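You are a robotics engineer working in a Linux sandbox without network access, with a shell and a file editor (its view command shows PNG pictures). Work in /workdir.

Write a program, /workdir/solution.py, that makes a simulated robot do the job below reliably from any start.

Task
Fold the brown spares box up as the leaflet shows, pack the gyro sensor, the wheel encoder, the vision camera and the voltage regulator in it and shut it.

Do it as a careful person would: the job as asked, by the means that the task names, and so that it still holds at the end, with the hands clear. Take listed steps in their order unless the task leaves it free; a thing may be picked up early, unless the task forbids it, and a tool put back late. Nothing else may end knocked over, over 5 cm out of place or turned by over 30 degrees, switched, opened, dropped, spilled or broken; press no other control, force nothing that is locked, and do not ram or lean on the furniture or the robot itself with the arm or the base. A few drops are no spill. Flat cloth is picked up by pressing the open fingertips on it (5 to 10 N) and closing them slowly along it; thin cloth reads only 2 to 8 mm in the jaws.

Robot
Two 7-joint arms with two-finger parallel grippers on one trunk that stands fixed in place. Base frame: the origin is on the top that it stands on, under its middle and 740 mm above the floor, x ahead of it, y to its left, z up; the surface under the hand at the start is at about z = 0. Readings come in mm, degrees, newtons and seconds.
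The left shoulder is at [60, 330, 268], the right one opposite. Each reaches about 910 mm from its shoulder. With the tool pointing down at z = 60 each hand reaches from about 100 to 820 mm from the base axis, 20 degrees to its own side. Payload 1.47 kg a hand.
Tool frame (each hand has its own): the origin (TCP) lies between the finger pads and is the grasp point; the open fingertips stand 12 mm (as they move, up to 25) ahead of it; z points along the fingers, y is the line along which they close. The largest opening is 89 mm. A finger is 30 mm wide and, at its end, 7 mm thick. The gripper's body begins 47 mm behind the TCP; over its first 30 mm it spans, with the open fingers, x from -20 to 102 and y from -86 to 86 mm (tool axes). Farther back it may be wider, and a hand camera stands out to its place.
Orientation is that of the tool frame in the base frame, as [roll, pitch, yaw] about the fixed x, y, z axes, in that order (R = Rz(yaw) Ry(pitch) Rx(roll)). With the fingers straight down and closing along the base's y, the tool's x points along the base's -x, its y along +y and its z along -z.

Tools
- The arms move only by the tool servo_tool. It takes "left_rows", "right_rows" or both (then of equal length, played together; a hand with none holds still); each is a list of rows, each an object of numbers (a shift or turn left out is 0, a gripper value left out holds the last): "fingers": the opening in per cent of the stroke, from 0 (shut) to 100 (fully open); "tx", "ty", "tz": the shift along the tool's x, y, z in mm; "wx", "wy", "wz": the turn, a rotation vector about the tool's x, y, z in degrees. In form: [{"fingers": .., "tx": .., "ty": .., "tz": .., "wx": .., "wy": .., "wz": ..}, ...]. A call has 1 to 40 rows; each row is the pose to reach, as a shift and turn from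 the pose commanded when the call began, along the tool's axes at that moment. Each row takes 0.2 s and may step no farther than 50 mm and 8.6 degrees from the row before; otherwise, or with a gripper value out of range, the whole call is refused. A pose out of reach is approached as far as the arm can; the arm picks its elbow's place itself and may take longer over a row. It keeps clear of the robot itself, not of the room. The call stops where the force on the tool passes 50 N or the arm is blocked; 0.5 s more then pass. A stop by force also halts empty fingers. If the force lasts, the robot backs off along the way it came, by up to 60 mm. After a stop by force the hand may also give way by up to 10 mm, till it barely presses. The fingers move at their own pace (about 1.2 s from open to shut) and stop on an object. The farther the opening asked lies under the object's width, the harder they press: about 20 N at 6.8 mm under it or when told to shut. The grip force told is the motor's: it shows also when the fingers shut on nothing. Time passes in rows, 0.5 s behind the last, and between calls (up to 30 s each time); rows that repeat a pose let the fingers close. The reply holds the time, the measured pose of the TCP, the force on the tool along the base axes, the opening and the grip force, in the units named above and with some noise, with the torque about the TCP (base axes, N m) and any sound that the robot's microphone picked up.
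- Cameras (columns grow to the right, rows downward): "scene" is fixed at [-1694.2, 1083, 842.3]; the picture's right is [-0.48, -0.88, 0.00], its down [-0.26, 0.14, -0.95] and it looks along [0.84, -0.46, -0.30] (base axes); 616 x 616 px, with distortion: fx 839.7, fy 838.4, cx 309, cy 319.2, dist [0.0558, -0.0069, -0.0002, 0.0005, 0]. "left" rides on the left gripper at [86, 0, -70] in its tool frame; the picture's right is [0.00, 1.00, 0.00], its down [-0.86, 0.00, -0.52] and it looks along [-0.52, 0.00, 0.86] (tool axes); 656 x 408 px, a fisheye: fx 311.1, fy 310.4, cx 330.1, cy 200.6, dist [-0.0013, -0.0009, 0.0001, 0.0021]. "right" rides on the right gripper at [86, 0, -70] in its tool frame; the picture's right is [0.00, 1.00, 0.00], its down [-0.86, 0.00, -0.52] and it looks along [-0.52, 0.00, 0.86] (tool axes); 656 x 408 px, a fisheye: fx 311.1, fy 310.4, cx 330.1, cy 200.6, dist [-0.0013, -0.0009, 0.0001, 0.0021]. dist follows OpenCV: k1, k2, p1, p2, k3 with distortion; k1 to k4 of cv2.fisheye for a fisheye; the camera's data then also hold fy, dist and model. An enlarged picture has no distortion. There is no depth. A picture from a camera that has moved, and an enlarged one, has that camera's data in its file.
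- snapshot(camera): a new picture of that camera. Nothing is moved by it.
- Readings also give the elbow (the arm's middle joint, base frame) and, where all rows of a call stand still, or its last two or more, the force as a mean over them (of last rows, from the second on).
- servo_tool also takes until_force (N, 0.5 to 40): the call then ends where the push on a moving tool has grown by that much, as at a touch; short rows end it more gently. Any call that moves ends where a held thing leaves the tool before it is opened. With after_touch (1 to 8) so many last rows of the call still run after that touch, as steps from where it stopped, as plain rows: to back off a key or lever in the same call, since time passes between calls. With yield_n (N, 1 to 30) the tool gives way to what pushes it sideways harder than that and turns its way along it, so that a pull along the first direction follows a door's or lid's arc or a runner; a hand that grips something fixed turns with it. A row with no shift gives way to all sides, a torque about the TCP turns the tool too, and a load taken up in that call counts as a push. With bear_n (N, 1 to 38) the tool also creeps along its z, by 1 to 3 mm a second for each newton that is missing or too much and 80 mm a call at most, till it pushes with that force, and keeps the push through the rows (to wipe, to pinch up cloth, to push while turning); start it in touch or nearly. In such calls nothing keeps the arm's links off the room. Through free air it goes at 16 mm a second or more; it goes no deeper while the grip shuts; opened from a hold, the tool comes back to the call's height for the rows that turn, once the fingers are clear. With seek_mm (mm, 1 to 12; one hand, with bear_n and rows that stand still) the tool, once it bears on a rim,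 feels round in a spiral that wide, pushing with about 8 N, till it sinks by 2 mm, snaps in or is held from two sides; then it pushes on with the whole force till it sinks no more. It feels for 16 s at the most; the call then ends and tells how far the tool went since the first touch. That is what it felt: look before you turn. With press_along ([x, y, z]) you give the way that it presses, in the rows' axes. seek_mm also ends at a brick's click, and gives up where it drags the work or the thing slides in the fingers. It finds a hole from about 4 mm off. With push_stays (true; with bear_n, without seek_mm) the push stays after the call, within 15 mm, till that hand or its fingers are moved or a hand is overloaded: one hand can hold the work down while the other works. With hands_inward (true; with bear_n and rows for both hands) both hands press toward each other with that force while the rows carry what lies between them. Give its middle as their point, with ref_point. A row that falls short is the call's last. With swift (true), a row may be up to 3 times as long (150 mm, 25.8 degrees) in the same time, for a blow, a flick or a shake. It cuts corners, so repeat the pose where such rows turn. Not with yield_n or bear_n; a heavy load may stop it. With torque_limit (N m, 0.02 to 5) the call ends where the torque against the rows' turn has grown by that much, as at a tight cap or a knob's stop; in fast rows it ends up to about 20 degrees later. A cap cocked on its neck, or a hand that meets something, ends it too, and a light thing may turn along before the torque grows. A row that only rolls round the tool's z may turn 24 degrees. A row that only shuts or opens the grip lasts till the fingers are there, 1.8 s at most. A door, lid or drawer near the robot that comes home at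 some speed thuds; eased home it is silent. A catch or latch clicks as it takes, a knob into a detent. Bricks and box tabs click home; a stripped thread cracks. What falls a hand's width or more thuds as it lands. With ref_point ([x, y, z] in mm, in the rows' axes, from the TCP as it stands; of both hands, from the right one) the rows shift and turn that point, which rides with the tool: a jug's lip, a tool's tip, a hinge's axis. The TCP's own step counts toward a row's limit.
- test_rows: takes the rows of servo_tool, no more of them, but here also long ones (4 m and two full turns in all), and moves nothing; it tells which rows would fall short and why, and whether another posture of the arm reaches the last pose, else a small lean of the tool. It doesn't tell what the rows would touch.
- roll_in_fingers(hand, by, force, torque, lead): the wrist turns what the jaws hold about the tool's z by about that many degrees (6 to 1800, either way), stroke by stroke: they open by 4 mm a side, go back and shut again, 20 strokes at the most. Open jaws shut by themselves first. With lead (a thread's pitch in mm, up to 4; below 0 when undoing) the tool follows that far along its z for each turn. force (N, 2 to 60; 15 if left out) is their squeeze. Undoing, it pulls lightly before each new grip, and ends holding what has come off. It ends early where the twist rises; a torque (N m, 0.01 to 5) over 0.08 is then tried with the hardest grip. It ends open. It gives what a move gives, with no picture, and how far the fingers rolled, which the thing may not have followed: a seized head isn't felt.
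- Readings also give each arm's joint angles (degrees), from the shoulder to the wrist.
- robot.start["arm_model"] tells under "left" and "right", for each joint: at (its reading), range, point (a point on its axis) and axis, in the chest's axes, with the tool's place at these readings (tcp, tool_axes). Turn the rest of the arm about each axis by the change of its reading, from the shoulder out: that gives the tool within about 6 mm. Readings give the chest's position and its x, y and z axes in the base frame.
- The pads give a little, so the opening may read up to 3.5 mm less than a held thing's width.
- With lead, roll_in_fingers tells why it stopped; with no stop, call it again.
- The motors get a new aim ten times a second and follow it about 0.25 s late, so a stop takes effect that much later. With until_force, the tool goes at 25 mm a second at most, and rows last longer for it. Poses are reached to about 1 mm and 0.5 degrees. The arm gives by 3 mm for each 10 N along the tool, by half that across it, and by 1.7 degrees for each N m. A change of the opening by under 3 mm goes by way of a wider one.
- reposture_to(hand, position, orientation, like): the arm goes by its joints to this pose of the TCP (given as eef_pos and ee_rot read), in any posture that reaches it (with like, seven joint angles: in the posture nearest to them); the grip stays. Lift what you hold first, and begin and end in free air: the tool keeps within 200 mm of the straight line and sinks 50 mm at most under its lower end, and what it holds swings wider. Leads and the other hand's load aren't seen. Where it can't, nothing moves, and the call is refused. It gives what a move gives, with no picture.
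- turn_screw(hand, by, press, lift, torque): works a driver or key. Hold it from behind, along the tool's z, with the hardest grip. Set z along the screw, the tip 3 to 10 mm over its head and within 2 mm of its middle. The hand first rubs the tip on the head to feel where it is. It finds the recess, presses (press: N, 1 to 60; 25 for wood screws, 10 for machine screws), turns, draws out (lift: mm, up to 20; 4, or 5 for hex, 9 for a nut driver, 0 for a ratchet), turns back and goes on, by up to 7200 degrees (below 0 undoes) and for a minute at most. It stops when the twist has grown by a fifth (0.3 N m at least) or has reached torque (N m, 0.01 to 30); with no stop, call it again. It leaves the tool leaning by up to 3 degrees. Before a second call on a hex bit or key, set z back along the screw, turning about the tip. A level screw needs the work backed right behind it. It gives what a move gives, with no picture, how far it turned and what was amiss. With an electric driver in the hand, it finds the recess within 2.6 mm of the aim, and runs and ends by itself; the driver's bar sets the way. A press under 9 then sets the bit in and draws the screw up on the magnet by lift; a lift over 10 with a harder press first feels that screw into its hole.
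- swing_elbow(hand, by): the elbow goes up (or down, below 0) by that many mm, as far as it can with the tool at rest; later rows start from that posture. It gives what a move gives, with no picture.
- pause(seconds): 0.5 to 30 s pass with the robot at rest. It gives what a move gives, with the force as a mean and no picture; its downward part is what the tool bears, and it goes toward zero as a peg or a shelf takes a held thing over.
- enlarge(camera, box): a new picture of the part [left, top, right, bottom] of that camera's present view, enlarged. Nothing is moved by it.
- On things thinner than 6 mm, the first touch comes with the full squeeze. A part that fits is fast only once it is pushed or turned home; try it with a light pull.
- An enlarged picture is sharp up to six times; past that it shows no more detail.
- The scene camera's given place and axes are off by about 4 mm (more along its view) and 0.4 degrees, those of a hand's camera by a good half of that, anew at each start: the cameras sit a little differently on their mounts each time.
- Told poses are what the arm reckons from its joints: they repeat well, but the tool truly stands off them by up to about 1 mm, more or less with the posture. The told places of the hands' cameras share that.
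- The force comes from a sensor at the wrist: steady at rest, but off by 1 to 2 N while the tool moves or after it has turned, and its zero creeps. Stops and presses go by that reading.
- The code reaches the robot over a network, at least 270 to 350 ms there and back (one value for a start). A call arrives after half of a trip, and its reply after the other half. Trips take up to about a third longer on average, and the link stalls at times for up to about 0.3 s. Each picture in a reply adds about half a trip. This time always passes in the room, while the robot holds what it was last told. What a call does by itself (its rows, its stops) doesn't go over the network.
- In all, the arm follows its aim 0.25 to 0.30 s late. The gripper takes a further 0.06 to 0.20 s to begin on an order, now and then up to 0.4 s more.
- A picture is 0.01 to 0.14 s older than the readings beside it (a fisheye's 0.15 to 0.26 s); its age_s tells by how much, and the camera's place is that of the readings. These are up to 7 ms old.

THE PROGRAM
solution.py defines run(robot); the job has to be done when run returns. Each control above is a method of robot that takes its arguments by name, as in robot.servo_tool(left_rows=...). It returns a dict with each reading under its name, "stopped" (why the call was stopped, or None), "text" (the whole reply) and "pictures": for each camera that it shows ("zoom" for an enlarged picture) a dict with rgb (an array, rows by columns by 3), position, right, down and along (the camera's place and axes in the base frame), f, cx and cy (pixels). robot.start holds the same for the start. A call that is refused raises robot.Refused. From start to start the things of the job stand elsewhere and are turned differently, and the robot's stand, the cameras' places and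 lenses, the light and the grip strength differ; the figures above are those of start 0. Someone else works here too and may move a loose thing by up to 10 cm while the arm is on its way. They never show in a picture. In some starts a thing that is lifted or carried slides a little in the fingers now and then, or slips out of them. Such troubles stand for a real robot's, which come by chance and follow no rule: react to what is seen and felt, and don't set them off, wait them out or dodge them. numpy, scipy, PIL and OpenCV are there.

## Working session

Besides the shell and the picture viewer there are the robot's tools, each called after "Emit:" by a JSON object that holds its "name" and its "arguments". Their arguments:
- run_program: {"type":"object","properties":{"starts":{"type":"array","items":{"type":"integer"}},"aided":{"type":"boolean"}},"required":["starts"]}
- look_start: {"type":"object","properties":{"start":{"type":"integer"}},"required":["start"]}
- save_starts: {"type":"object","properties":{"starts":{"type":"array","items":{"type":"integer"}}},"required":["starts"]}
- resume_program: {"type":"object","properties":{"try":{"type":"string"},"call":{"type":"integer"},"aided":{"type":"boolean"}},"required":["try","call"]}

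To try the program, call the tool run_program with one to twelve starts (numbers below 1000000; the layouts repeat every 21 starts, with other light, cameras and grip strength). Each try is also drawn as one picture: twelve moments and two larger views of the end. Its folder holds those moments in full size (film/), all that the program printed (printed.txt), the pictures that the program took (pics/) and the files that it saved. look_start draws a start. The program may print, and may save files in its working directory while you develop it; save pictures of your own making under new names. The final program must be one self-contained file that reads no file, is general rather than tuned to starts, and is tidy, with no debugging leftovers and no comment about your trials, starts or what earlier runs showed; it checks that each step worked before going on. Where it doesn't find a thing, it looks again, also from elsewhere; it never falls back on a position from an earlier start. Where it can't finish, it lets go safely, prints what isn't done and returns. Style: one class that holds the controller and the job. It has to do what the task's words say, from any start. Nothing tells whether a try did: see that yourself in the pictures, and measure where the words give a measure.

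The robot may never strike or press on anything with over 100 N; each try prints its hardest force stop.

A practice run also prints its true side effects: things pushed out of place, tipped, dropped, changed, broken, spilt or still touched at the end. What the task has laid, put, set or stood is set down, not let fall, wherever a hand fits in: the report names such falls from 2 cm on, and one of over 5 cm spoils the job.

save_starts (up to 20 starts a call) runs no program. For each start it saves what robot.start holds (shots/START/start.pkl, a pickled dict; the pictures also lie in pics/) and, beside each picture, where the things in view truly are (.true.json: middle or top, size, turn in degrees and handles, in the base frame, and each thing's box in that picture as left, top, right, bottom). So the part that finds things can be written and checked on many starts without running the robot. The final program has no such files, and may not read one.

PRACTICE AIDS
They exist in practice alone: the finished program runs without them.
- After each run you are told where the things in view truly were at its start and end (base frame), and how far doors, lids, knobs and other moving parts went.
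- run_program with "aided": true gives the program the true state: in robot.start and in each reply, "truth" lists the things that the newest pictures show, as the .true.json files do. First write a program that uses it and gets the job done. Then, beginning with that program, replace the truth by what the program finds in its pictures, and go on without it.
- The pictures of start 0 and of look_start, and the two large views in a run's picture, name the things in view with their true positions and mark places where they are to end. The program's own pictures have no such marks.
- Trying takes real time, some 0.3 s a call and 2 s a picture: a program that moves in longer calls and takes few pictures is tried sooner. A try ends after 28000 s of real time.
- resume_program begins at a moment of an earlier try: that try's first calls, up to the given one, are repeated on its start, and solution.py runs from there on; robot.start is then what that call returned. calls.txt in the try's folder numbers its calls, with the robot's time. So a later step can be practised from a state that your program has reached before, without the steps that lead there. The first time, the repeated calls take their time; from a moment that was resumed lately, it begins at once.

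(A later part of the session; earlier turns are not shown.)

```bash
cd /workdir; ls; ls dev; wc dev/*.py
```

```text
dev
pics
runs
shots
solution.py
start0
base.py
base_v3.py
cam.py
fitc.py
guard.py
guardE.pkl
kin.py
mk.sh
mock.py
mont.py
prog.py
srch.py
  304  1212 20235 dev/base.py
  304  1212 20235 dev/base_v3.py
   30    89  1781 dev/cam.py
   12    45   690 dev/fitc.py
   21    76   973 dev/guard.py
   57   187  3485 dev/kin.py
   80   322  4796 dev/mock.py
   11    60   706 dev/mont.py
  607  3697 31010 dev/prog.py
   31   105  1412 dev/srch.py
 1457  7005 85323 total
```

```bash
cd /workdir; sed -n 1,330p dev/prog.py
```

```text
"""Fold the brown spares box, pack the four parts in it and shut it."""
import re

import cv2
import numpy as np
from scipy.ndimage import map_coordinates
from scipy.optimize import least_squares
from scipy.spatial.transform import Rotation
from scipy.special import cosdg as cos, sindg as sin


class BoxPacker:
    """The controller and the job.

    Lengths are in mm and angles in degrees. The box frame has its origin on the table under the middle of the
    base, u across the box away from the robot, v toward the lid and z up. A waypoint is (position of the TCP,
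    rotation of the tool, opening); None keeps what was.
    """

    SHOULDERS = {'left': np.array([60., 330.]), 'right': np.array([60., -330.])}
    WAIT = [(None, None, None)] * 3

    # Creases of the blank and sizes of its panels.
    SIDE_U, WALL_V, EAR_V, WING_U = 91.5, 81.5, 78.4, 86.5
    SIDE, WALL, STRIP, LID, HALF_CARD = 46.5, 47.0, 99.2, 153.0, 1.5

    # Where the box is worked on, so that the hands clear the mast and the arms' columns:
    # (x, y) with the lid toward -y. With the lid toward +y they are mirrored.
    FAR_SIDE_PLACE = (143, -160)
    NEAR_SIDE_PLACE = (213, -172)
    BACK_EARS_PLACE = (212, -22)
    FRONT_PLACE = (205, -115)
    LID_PLACE = (203, 4)

    def __init__(self, robot):
        self.robot = robot
        self.reply = robot.start
        self.aim = {hand: self.pose(hand) for hand in self.SHOULDERS}
        self.box = np.zeros(3)
        self.lid_side = -1
        self.front, self.back = 'left', 'right'

    # ------------------------------------------------------------------ geometry

    @staticmethod
    def unit(vector):
        return np.asarray(vector, float) / np.linalg.norm(vector)

    @staticmethod
    def heading(vector):
        return np.degrees(np.arctan2(vector[1], vector[0]))

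    @staticmethod
    def wrap(angle):
        return (angle + 180) % 360 - 180

    def tool_axes(self, along, camera):
        """The rotation of a tool that points `along` with its camera toward `camera`."""
        z = self.unit(along)
        x = self.unit(camera - z * np.dot(camera, z))
        return np.column_stack([x, np.cross(z, x), z])

    def box_axes(self, box=None):
        yaw = (self.box if box is None else box)[2]
        return np.array([[cos(yaw), -sin(yaw), 0], [sin(yaw), cos(yaw), 0], [0, 0, 1]]) * [1, self.lid_side, 1]

    def to_base(self, points, box=None):
        x, y, _ = self.box if box is None else box
        return np.asarray(points, float) @ self.box_axes(box).T + [x, y, 0]

    def to_box(self, points):
        return (np.asarray(points, float) - [*self.box[:2], 0]) @ self.box_axes()

    @staticmethod
    def reach(opening):
        """How far the fingertips stand ahead of the TCP."""
        return np.sqrt(55 ** 2 - (opening / 2 - 9) ** 2) - 29.26

    def pad_offset(self, rotation, opening, side):
        """From the TCP to the end of the pad of the finger on that side (u, v)."""
        across = rotation[:, 1] * np.sign(rotation[:, 1] @ self.box_axes() @ [*side, 0])
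        return rotation[:, 2] * self.reach(opening) + across * opening / 2

    def at(self, point, camera, opening=0, lean=(0, 0), pad=None):
        """The waypoint that puts the fingertips, or the pad on the side `pad`, at a point of the box frame.

        `camera` is the heading of the hand's camera; the hand's body leans toward +u and +v by `lean`.
        """
        axes = self.box_axes()
        rotation = self.tool_axes(-axes @ [*np.tan(np.radians(lean)), 1], axes @ [cos(camera), sin(camera), 0])
        offset = 25 * rotation[:, 2] if pad is None else self.pad_offset(rotation, opening, pad)
        return self.to_base(point) - offset, rotation, opening

    def on_lid(self, wall, crease, along, outside=0):
        """(v, z) of a point of the lid, with the back wall and the lid's crease at these angles."""
        slope = wall + crease
        return (self.WALL_V + self.WALL * cos(wall) + along * cos(slope) + outside * sin(slope),
                self.HALF_CARD + self.WALL * sin(wall) + along * sin(slope) - outside * cos(slope))

    def away(self, hand):
        """The heading along the box that turns a hand's camera away from its own shoulder."""
        return 90 if hand == self.front else -90

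    # ------------------------------------------------------------------ readings and moves

    def pose(self, hand):
        turn = Rotation.from_euler('xyz', self.reply[hand + '_ee_rot'], degrees=True)
        return np.array(self.reply[hand + '_eef_pos'], float), turn.as_matrix()

    def width(self, hand):
        return self.reply[hand + '_gripper_width']

    def force(self, hand):
        """The force on a tool, in the box's axes."""
        return np.array(self.reply[hand + '_wrist_force']) @ self.box_axes()

    def pad_place(self, hand, side):
        position, rotation = self.pose(hand)
        return self.to_box(position + self.pad_offset(rotation, self.width(hand), side))

    @staticmethod
    def require(fact, complaint):
        if not fact:
            raise RuntimeError(complaint)

    def split(self, paths, mm, deg):
        """Cut the hands' paths into equally many steps of at most `mm` and `deg`."""
        steps = {hand: [] for hand in paths}
        now = {hand: self.aim[hand] for hand in paths}
        for index in range(max(map(len, paths.values()))):
            legs, count = {}, 1
            for hand, path in paths.items():
                position, rotation, opening = (path[index:] + self.WAIT)[0]
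                start, turned = now[hand]
                now[hand] = (start if position is None else position, turned if rotation is None else rotation)
                shift, turn = now[hand][0] - start, Rotation.from_matrix(turned.T @ now[hand][1]).as_rotvec()
                legs[hand] = start, turned, shift, turn, opening
                count = max(count, np.linalg.norm(shift) / mm, np.degrees(np.linalg.norm(turn)) / deg)
            for share in np.linspace(0, 1, int(np.ceil(count)) + 1)[1:]:
                for hand, (start, turned, shift, turn, opening) in legs.items():
                    rotation = turned @ Rotation.from_rotvec(turn * share).as_matrix()
                    steps[hand].append((start + shift * share, rotation, opening))
        return steps

    def rows(self, hand, waypoints):
        """Waypoints as rows of servo_tool, from the pose last commanded."""
        start, turned = self.aim[hand]
        rows = []
        for position, rotation, opening in waypoints:
            turn = Rotation.from_matrix(turned.T @ rotation).as_rotvec(degrees=True)
            row = dict(zip(('tx', 'ty', 'tz', 'wx', 'wy', 'wz'), map(float, [*(position - start) @ turned, *turn])))
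            if opening is not None:
                row['fingers'] = float(np.clip(opening / 0.89, 0, 100))
            rows.append(row)
        return rows

    def move_both(self, paths, mm=30, deg=8, **options):
        """Play the hands' paths together. Returns whether the touch asked for by until_force came."""
        steps = self.split(paths, mm, deg)
        while any(steps.values()):
            rows = {hand + '_rows': self.rows(hand, path[:40]) for hand, path in steps.items()}
            self.reply = self.robot.servo_tool(**rows, **options)
            stop = self.reply['stopped'] or ''
            short = re.search(r'.*out of reach.*', self.reply['text'])
            for hand, path in steps.items():
                self.aim[hand] = self.pose(hand) if stop or short else path[:40][-1][:2]
            self.require(not short, short and short[0])
            if 'held thing' in stop:
                done = int(re.search(r'row (\d+)', stop)[1]) - 1
                steps = self.split({hand: path[done:] for hand, path in steps.items()}, max(mm, 20), 8)
            elif stop:
                self.require('as was asked' in stop, stop)
                return True
            else:
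                steps = {hand: path[40:] for hand, path in steps.items()}
        return False

    def move(self, hand, path, mm=30, deg=8, **options):
        return self.move_both({hand: path}, mm, deg, **options)

    def shifted(self, hand, shift, opening=None):
        """The waypoint that lies `shift` (box axes) from the pose last commanded."""
        position, rotation = self.aim[hand]
        return position + self.box_axes() @ shift, rotation, opening

    def rise(self, hand, height, opening=None):
        """Straight up till the fingertips are at that height."""
        position, rotation = self.aim[hand]
        self.move(hand, [self.shifted(hand, [0, 0, max(0, height - position[2] - 25 * rotation[2, 2])], opening)])

    def wrist_angles(self, hand, waypoint):
        """The heading of the wrist from the shoulder, and of the camera from that heading."""
        position, rotation = waypoint[:2]
        outward = self.heading((position - 247 * rotation[:, 2])[:2] - self.SHOULDERS[hand])
        return outward, self.wrap(self.heading(rotation[:, 0]) - outward)

    def route(self, hand, waypoints):
        """Fill in a path so that the wrist never rolls through its stop, where the camera faces the shoulder."""
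        path, last = [], self.aim[hand]
        for waypoint in waypoints:
            (outward0, roll0), (outward1, roll1) = self.wrist_angles(hand, last), self.wrist_angles(hand, waypoint)
            swing = self.wrap(outward1 - outward0) + roll1 - roll0
            swung = Rotation.from_euler('z', swing, degrees=True).as_matrix() @ last[1]
            rest = Rotation.from_matrix(swung.T @ waypoint[1]).as_rotvec()
            for share in np.linspace(0, 1, 2 + int(abs(swing) / 60))[1:]:
                rotation = (Rotation.from_euler('z', swing * share, degrees=True).as_matrix() @ last[1]
                            @ Rotation.from_rotvec(rest * share).as_matrix())
                path.append((last[0] + (waypoint[0] - last[0]) * share, rotation, waypoint[2]))
            last = waypoint
        return path

    def travel(self, hand, *waypoints):
        """Go through free air."""
        self.move(hand, self.route(hand, waypoints) + self.WAIT[:1], mm=40)

    def reposture(self, hand, waypoint):
        """Go through free air by the joints, into the plain posture with the elbow up."""
        outward, roll = self.wrist_angles(hand, waypoint)
        sense = -1 if hand == 'left' else 1
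        self.reply = self.robot.reposture_to(
            hand=hand, position=waypoint[0].tolist(),
            orientation=Rotation.from_matrix(waypoint[1]).as_euler('xyz', degrees=True).tolist(),
            like=[float(sense * outward), -20, 0, 140, 0, 60, float(-sense * roll)])
        self.aim[hand] = self.pose(hand)

    def parking(self, hand):
        """A waypoint high up on the hand's own side, out of the other arm's way."""
        return np.array([300, self.SHOULDERS[hand][1] * 0.8, 300]), self.tool_axes([0, 0, -1], [1, 0, 0]), None

    def park(self, hand):
        self.rise(hand, 130)
        self.travel(hand, self.parking(hand))
        self.reposture(hand, self.parking(hand))

    # ------------------------------------------------------------------ holding and moving the box

    def press(self, hand, spot, camera, push, lean=(0, 0), opening=0):
        """Hold the card down with the fingertips at `spot` (u, v), without dragging it."""
        self.move(hand, [self.at((*spot, z), camera, opening, lean) for z in (60, 7)])
        inward = self.unit([*(self.SHOULDERS[hand] - self.aim[hand][0][:2]), 0]) @ self.box_axes()
        depth = inward * push / 5 + [0, 0, -4 - push / 3]
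        self.move(hand, [self.shifted(hand, [0, 0, -4]), self.shifted(hand, depth)] + self.WAIT[:2], mm=4)
        for _ in range(3):
            surplus = self.force(hand) - [0, 0, push]
            if np.abs(surplus).max() < 3:
                break
            self.move(hand, [self.shifted(hand, np.clip(surplus * [0.4, 0.4, 0.3], -4, 4))] + self.WAIT[:2])
        self.require(self.force(hand)[2] > push / 2, 'the holding hand does not bear on the card')

    def pinch(self, hand, spot, camera, thickness=3, height=20):
        """Grip an upright wall from above at `spot` (u, v)."""
        over = [self.at((*spot, z), camera, opening) for z, opening in ((62, 32), (height, 32), (height, 0))]
        self.move(hand, over[:1] * 2 + over[1:] + self.WAIT, mm=15)
        self.require(abs(self.width(hand) - thickness) < 2.2, 'the wall is not between the fingers')

    def let_go(self, hand, height=75):
        self.move(hand, [(None, None, 26)] + self.WAIT[:2])
        self.rise(hand, height)

    def slide_box(self, hand, place):
        """Slide the box, by the wall that the hand grips, to a working place."""
        position, rotation = self.aim[hand]
        grip, turned = self.to_box(position), self.box_axes().T @ rotation
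        self.box = np.array([place[0], -self.lid_side * place[1], 0.0])
        self.move(hand, [(self.to_base(grip), self.box_axes() @ turned, 0)] + self.WAIT[:1], mm=12, deg=2)

    def carry_by_far_side(self, place):
        hand, spot = self.back, (self.SIDE_U, -10)
        self.travel(hand, self.at((*spot, 85), -90, 32))
        self.locate(hand)
        self.pinch(hand, spot, -90)
        self.slide_box(hand, place)
        self.let_go(hand, 85)

    def drag_blank(self):
        """Draw the flat blank to the first working place under the fingertips."""
        hand = 'left'
        goal = np.array(self.FAR_SIDE_PLACE) * [1, -self.lid_side]
        for _ in range(10):
            way = goal - self.box[:2]
            if abs(way[0]) < 6 and abs(way[1]) < 12 and abs(self.box[2]) < 6:
                return
            way *= min(1, 170 / np.linalg.norm(way))
            middle = [200 - min(way[0], 0), -way[1] / 2, 0]
            spot = np.clip(self.to_box(middle)[:2], [0, -45], [112, 45])
            self.travel(hand, self.at((*spot, 110), 0, 50))
            if self.locate(hand) > 15:
                continue
            self.press(hand, spot, 0, 8, opening=50)
            position, rotation = self.aim[hand]
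            grip, turned = self.to_box(position), self.box_axes().T @ rotation
            self.box = np.array([*(self.box[:2] + way), 0])
            self.move(hand, [(self.to_base(grip), self.box_axes() @ turned, None)] + self.WAIT, mm=10, deg=2)
            self.rise(hand, 140)
            self.locate(hand)
        raise RuntimeError('the blank does not follow the fingers')

    # ------------------------------------------------------------------ the tray

    def lift_edge(self, hand, hinge, out, length, camera, angle, radius):
        """Catch the edge of a flat panel on a pad and bend it up, so that it stays off the table.

        Returns by how much the edge lay farther out than reckoned.
        """
        out = np.array(out)

        def pad(r, z):
            return self.at((*(hinge + out * r), z), camera, 40, out * 6, out)

        for _ in range(3):
            self.move(hand, [pad(length + 6, 40)] + [pad(length + r, z) for r, z in (
                (6, 8), (6, 2), (6, -5), (6, -5), (1, -5), (-3, -5), (-8, -6), (-13, -7), (-13, -7))])
            edge = (self.pad_place(hand, out)[:2] - hinge) @ out
            arc = [pad(edge - 12 + radius * (cos(a) - 1), radius * sin(a)) for a in range(0, angle + 1, 6)]
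            self.move(hand, arc + self.WAIT[:2])
            if self.force(hand)[:2] @ out > 3:
                return edge + 0.5 - length
        raise RuntimeError('the edge slips off the finger')

    def fold_side(self, side):
        """Fold the far (+1) or near (-1) side up; card springs back, so it is bent nearly flat inward."""
        hand, holder = (self.back, self.front) if side > 0 else (self.front, self.back)
        out, camera, length = np.array([side, 0]), self.away(hand), self.SIDE
        hinge = np.array([side * self.SIDE_U, -20 if side > 0 else -45])
        spot = (-side * 52, -45 if side > 0 else -30)

        def pad(r, z, opening, lean=9):
            return self.at((*(hinge + out * r), z), camera, opening, out * lean, out)

        def bent(angle, r=length - 8):
```

```bash
cd /workdir; sed -n 330,800p dev/prog.py
```

```text
        def bent(angle, r=length - 8):
            return pad(r * cos(angle) + 1.5 * sin(angle), 1.5 + r * sin(angle) - 1.5 * cos(angle), 16,
                       np.interp(angle, [80, 140], [9, 15]))

        hovers = {hand: pad(length + 6, 70, 40, 6), holder: self.at((*spot, 70), self.away(holder), 0, -out * 11)}
        self.travel(self.back, hovers[self.back])
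        self.travel(self.front, self.at((-70, -50, 120), 90), hovers[self.front])
        self.locate(holder)
        self.press(holder, spot, self.away(holder), 28, -out * 11)
        self.locate(hand)
        hinge = hinge + out * self.lift_edge(hand, hinge, out, length, camera, 24, length)
        under = [pad(length + r, z, 30) for r, z in ((5, 22), (5, 2), (5, 2), (-3, 2), (-8, 2), (-8, 2))]
        arc = [pad(length * cos(a) - 8 + a / 20, length * sin(a) - 4 - a / 16, 30 if a < 60 else 16)
               for a in range(14, 81, 6)]
        self.move(hand, under + arc, mm=8)
        for stroke in range(3):
            self.move(hand, [bent(a) for a in (95, 110, 125, 140, 150)] + self.WAIT, mm=14)
            self.require(self.force(hand)[2] > 1.5, 'the side is not under the finger')
            self.move(hand, [bent(a) for a in (140, 125, 110, 90, 70)], mm=14)
        self.rise(hand, 75)
        self.rise(holder, 75)

    def fold_ear(self, hand, side, end):
        """Swing the front (-1) or back (+1) ear of a side inward, pushing low down with the outer pad."""
        camera, out, radius = self.away(hand), (side, 0), 41 if end > 0 else 47
        hinge = np.array([side * self.SIDE_U, end * self.EAR_V])
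        finger = np.array([(side * thick, half * wide) for wide, thick in ((15, 0), (15, 6), (8, 11))
                           for half in (1, -1)])

        def astride(v, z, opening=30):
            return self.at((hinge[0], end * v, z), camera, opening)

        def turned(angle):
            along = np.array([-side * sin(angle), end * cos(angle)])
            normal = np.array([side * cos(angle), end * sin(angle)])
            weights = np.exp(-finger @ normal / 1.5)
            corner = weights @ finger / weights.sum()
            centre = np.interp(angle, [0, 90], [22, radius]) - min(corner @ along, 0) * (angle > 90)
            point = hinge + centre * along + (1.5 - corner @ normal) * normal
            return self.at((*point, 7), camera, 22, pad=out)

        self.travel(hand, astride(40, 75))
        self.locate(hand)
        self.pinch(hand, (hinge[0], end * 40), camera)
        self.move(hand, [astride(40, 20), astride(40, 20), astride(45, 7), astride(92, 7)]
                  + [turned(a) for a in np.linspace(10, 157, 12)] + self.WAIT, mm=12)
        self.move(hand, [turned(a) for a in np.linspace(157, 70, 6)], mm=20)
        self.rise(hand, 75)

    def fold_front_ears(self):
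        self.travel(self.back, self.at((self.SIDE_U, 0, 75), -90, 32))
        self.pinch(self.back, (self.SIDE_U, 0), -90)
        self.fold_ear(self.front, -1, -1)
        self.travel(self.front, self.at((-55, -10, 75), 90, 0, (-11, 0)))
        self.press(self.front, (-55, -10), 90, 12, (-11, 0))
        self.let_go(self.back)
        self.fold_ear(self.back, 1, -1)
        self.rise(self.front, 100)

    def front_pad(self, r, z, opening, lean, side=-1):
        """The front hand's outer (-1) or inner (+1) pad, r in front of the front wall's crease."""
        return self.at((0, -self.WALL_V - r, z), 0, opening, (0, -lean), (0, side))

    def front_arc(self, start, end):
        """The outer pad's way that swings the front strip up."""
        angles = np.arange(start, end + 1, 6)
        return [self.front_pad(r * cos(a), r * sin(a), 30, 20)
                for a, r in zip(angles, np.maximum(72, self.STRIP - 9 - 0.6 * angles))]

    def hold_for_front(self, spot):
        self.travel(self.front, self.at((-20, -100, 110), 45), self.front_pad(self.STRIP + 6, 90, 40, 6))
        self.travel(self.back, self.at((*spot, 75), 0))
        self.locate(self.back)
        self.press(self.back, spot, 0, 28)
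        self.locate(self.front)

    def ease_front_strip(self):
        """Bend the front strip off the table, so that it passes over what lies in front of the box."""
        self.hold_for_front((25, 0))
        self.lift_edge(self.front, np.array([0, -self.WALL_V]), (0, -1), self.STRIP, 0, 48, 58)
        under = [self.front_pad(self.STRIP + r, z, 30, 20) for r, z in ((7, 44), (7, 2), (7, 2), (-3, 2), (-9, 2))]
        self.move(self.front, under + self.front_arc(0, 66) + self.front_arc(24, 60)[::-1]
                  + [self.front_pad(110, 40, 30, 20), self.front_pad(130, 90, 30, 0)], mm=12)
        self.rise(self.back, 85)

    def fold_back_ears(self):
        self.park(self.front)
        self.carry_by_far_side(self.BACK_EARS_PLACE)
        for side in (1, -1):
            spot, lean = (-side * 42, -52), (0, -10)
            self.travel(self.back, self.at((side * self.SIDE_U, 90, 85), -90, 30))
            self.travel(self.front, self.at((*spot, 85), 90, 0, lean))
            self.press(self.front, spot, 90, 12, lean)
            self.fold_ear(self.back, side, 1)
            self.rise(self.front, 85)
            self.travel(self.front, self.at((0, -130, 130), 90))

    def fold_front(self):
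        """Raise the front wall, roll the inner wall over the ears and click its tabs into the base."""
        hand = self.front

        def inner(*places):
            return [self.front_pad(r, z, opening, lean, 1) for r, z, opening, lean in places]

        def upright(*places):
            return [self.at((0, v, z), 0, opening) for v, z, opening in places]

        self.park(hand)
        self.carry_by_far_side(self.FRONT_PLACE)
        self.hold_for_front((25, 55))
        self.move(hand, [self.front_pad(135, 70, 30, 10), self.front_pad(125, 15, 30, 20)], mm=20)
        self.move(hand, self.front_arc(12, 102), mm=10)
        self.move(hand, [self.front_pad(30, 75, 50, 20), self.front_pad(70, 70, 50, 15),
                         self.front_pad(75, 110, 50, 10)]
                  + inner((90, 110, 0, 10), (90, 110, 0, 10), (90, 64, 0, 10)), mm=20)
        self.move(hand, inner(*[(r, z, 0, 10) for r, z in (
            (58, 64), (43, 69), (19, 75), (-9, 74), (-22, 68), (-31, 59))]), mm=10)
        self.move(hand, inner(*[(-31, 59, opening, 9) for opening in range(5, 51, 5)]))
        self.move(hand, inner((-38, 47, 50, 10), (-37, 40, 44, 10), (-36, 35, 38, 10), (-33, 29, 34.5, 10)), mm=4)
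        self.move(hand, inner((-29, 23, 30.5, 8), (-25.5, 20, 27, 6), (-22, 17.5, 23.5, 4), (-22, 8, 23.5, 0))
                  + self.WAIT, mm=6)
        for v, opening in ((-73.5, 13), (-75.5, 8), (-77.5, 3)):
            self.move(hand, upright((v, 12, opening)) + self.WAIT)
        self.require(7.5 < self.width(hand) < 12, 'the inner wall did not come home')
        self.move(hand, upright((-78, 14, 30)) + self.WAIT + upright((-78, 70, 30), (-75, 70, 0)) + self.WAIT)
        self.move(hand, upright((-75, 54, 0), (-75, 43, 0)) + self.WAIT, mm=3)
        self.rise(hand, 70)
        self.rise(self.back, 85)

    # ------------------------------------------------------------------ the lid

    def hold_front_wall(self):
        self.travel(self.front, self.at((0, -78, 85), 0, 32))
        self.locate(self.front)
        self.pinch(self.front, (0, -78), 0, 9.7)

    def raise_lid(self):
        """Tip the tray to get a finger under the lid, swing the lid up and draw the back wall up by it."""
        hand, u = self.back, 50

        def pad(v, z, lean=0, opening=40):
            return self.at((u, v, z), 0, opening, (0, lean), (0, 1))

        def tray(tilt):
            return self.at((0, -83 + 5 * cos(tilt) - 20 * sin(tilt), 5 * sin(tilt) + 20 * cos(tilt)), 0, 0, (0, -tilt))

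        def grip(wall, crease, opening=0, along=120):
            return self.at((u, *self.on_lid(wall, crease, along)), 0, opening, (0, 90 - wall - crease))

        self.park(hand)
        self.hold_front_wall()
        self.slide_box(self.front, self.LID_PLACE)
        self.travel(hand, pad(335, 80, 35))
        self.move(self.front, [tray(7)])
        self.move(hand, [pad(335, 2, 35), pad(305, 2, 35)] + self.WAIT, mm=10)
        self.move(self.front, [tray(0)])
        arc = [pad(*self.on_lid(0, a, 174 - a / 20, 1.5), np.interp(a, [20, 75], [35, 0])) for a in range(5, 86, 5)]
        self.move(hand, arc + [pad(120, 178), pad(126, 178, 0, 12)] + self.WAIT + [pad(126, 160, 0, 12)], mm=20)
        self.move(hand, [grip(20, 70, 12, 140), grip(5, 85, 12, 130), grip(2, 88, 12)] + self.WAIT
                  + [grip(2, 88)] + self.WAIT, mm=8)
        self.require(1.5 < self.width(hand) < 6, 'the lid is not between the fingers')
        self.move(hand, [grip(4, 100)] + self.WAIT + [grip(4 + 96 * k, 100 - 98 * k) for k in np.linspace(0, 1, 14)]
                  + self.WAIT, mm=8)
        self.move(hand, [grip(100 - 64 * k, 2 + 52 * k) for k in np.linspace(0, 1, 8)] + [grip(36, 54, 14)]
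                  + self.WAIT + [grip(38, 52, 14, 124), grip(38, 52, 14, 170), grip(38, 52, 40, 212)], mm=12)

    def fold_wing(self, side):
        """Grip a wing of the upright lid from above and roll it round its crease, far past square."""
        hand = self.back
        v, z = self.on_lid(39, 51, 119)

        def grip(angle, opening=0, above=0):
            point = (side * (self.WING_U + 37 * cos(angle)), v - 37 * sin(angle), z + above)
            return self.at(point, -90 + side * (90 - angle), opening)

        self.slide_box(self.front, (self.LID_PLACE[0] - 10 - 13 * side, self.LID_PLACE[1]))
        self.travel(hand, grip(0, 70, 92))
        self.locate(hand)
        self.move(hand, [grip(0, 70, 90), grip(0, 70, 5), grip(0, 14, 5)] + self.WAIT + [grip(0, 14), grip(0)]
                  + self.WAIT)
        self.require(1.5 < self.width(hand) < 6, 'the wing is not between the fingers')
        for start, end in ((0, 70), (70, 70), (70, 95)):
            self.move(hand, [grip(a) for a in np.arange(157, start, -7.9)[::-1]] + self.WAIT
                      + [grip(a) for a in np.linspace(157, end, 12)])
        self.require(self.width(hand) > 1.5, 'the wing slipped out of the fingers')
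        self.move(hand, [grip(95, 35)] + self.WAIT + [grip(90, 35), grip(90, 35, 92)])

    def fold_lid_flap(self):
        """Grip the flap and carry the lid back while the hand tips forward, which bends the flap's crease."""
        hand = self.back

        def grip(slope, tilt, opening=0, along=16):
            v, z = self.on_lid(40, slope - 40, self.LID)
            return self.at((40, v - along * sin(tilt), z + along * cos(tilt)), 0, opening, (0, -tilt))

        self.travel(hand, grip(85, -20, 80, 65))
        self.move(hand, [grip(85, -20, 80), grip(88, -20)] + self.WAIT * 2)
        self.require(1.5 < self.width(hand) < 6, 'the flap is not between the fingers')
        self.move(hand, [grip(88 - 73 * k, 75 * k - 20) for k in np.linspace(0, 1, 14)] + self.WAIT)
        for _ in range(2):
            self.move(hand, [grip(15 + 20 * k, 55 - 50 * k) for k in np.r_[0:1:8j, 1:0:8j]] + self.WAIT)
        self.require(self.width(hand) > 1.5, 'the flap slipped out of the fingers')
        self.move(hand, [grip(15 + 20 * k, 55 - 30 * k) for k in np.linspace(0, 1, 8)] + [grip(35, 25, 50)]
                  + self.WAIT + [grip(35, 25, 50, 70)])
        self.let_go(self.front)

    def shut_lid(self):
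        """Bring the lid over from behind so that the wings run inside, tuck the flap in and press it home."""
        hand, u = self.back, 62

        def behind(v, z, opening=0, pad=None):
            return self.at((u, v, z), 0, opening, (0, 35), pad)

        def fork(wall, crease, along):
            clear = 1.5 + 5 * max(0, sin(145 - wall - crease))
            return behind(*self.on_lid(wall, crease, along, clear), 44, (0, -1))

        def before(v, z):
            return self.at((u, v - 4.5, z - 4), 0, 0, (0, -42))

        self.hold_front_wall()
        self.slide_box(self.front, self.LID_PLACE)
        self.travel(hand, behind(285, 170))
        self.move(hand, [behind(285, 75), behind(260, 75)])
        self.move(hand, [behind(127 + 135 * cos(a), 12 + 135 * sin(a)) for a in np.linspace(28, 88, 11)], mm=15)
        push = [behind(112, 8), behind(100, 20), behind(92, 32), behind(87, 36)]
        self.move(hand, [behind(138, 100), behind(138, 8)] + push + self.WAIT + push[::-1], mm=8)
        self.let_go(self.front, 80)
        self.move(self.front, [before(-95, 90), before(-95, 44), before(-83, 44)])
        self.move(hand, [behind(135, 12), behind(140, 38), fork(50, 30, 12)] + self.WAIT + [fork(50, 38, 12)], mm=6)
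        self.move(hand, [fork(60, 38, 12), fork(75, 40, 13), fork(88, 42, 15), fork(91, 48, 18), fork(91, 55, 22)]
                  + self.WAIT, mm=3)
        self.require(np.linalg.norm(self.force(hand)) < 6, 'a wing does not go in')
        self.move(hand, [fork(90, 62, 29), fork(90, 70, 36)] + self.WAIT, mm=4)
        self.require(np.linalg.norm(self.force(hand)) < 6, 'a wing does not go in')
        self.move(self.front, [before(-92, 44), before(-92, 84), before(-78, 83), before(-59, 80)] + self.WAIT, mm=8)
        self.move_both({hand: [fork(90, 75, 35), fork(90, 81, 34.5)] + self.WAIT,
                        self.front: [before(-61, 70), before(-64, 62)]}, mm=3)
        self.move(self.front, [before(-90, 66)])
        self.move(hand, [fork(90, 91, 34)] + self.WAIT, mm=2)
        self.move(hand, [self.shifted(hand, [0, 10, 40])])
        self.move(self.front, [before(-90, 140)])
        self.park(self.front)
        self.travel(hand, self.at((0, -50, 110), 0))
        self.move(hand, [self.at((0, -50, 49.5), 0)], until_force=10)
        self.rise(hand, 150)

    # ------------------------------------------------------------------ the job

    def survey(self):
        for hand in ('right', 'left'):
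            self.reposture(hand, self.parking(hand))
        self.locate('right')

    def steps(self):
        return [
            ('find the blank', self.survey),
            ('draw the blank into reach', self.drag_blank),
            ('fold the far side up', lambda: self.fold_side(1)),
            ('move the box', lambda: self.carry_by_far_side(self.NEAR_SIDE_PLACE)),
            ('fold the near side up', lambda: self.fold_side(-1)),
            ('fold the front ears in', self.fold_front_ears),
            ('ease the front strip', self.ease_front_strip),
            ('fold the back ears in', self.fold_back_ears),
            ('fold and lock the front wall', self.fold_front),
            ('raise the back wall', self.raise_lid),
            ('fold the far wing', lambda: self.fold_wing(1)),
            ('fold the near wing', lambda: self.fold_wing(-1)),
            ('fold the flap', self.fold_lid_flap),
            ('shut the lid', self.shut_lid)]

    def work(self):
        for name, step in self.steps():
            step()


def run(robot):
    BoxPacker(robot).work()
```

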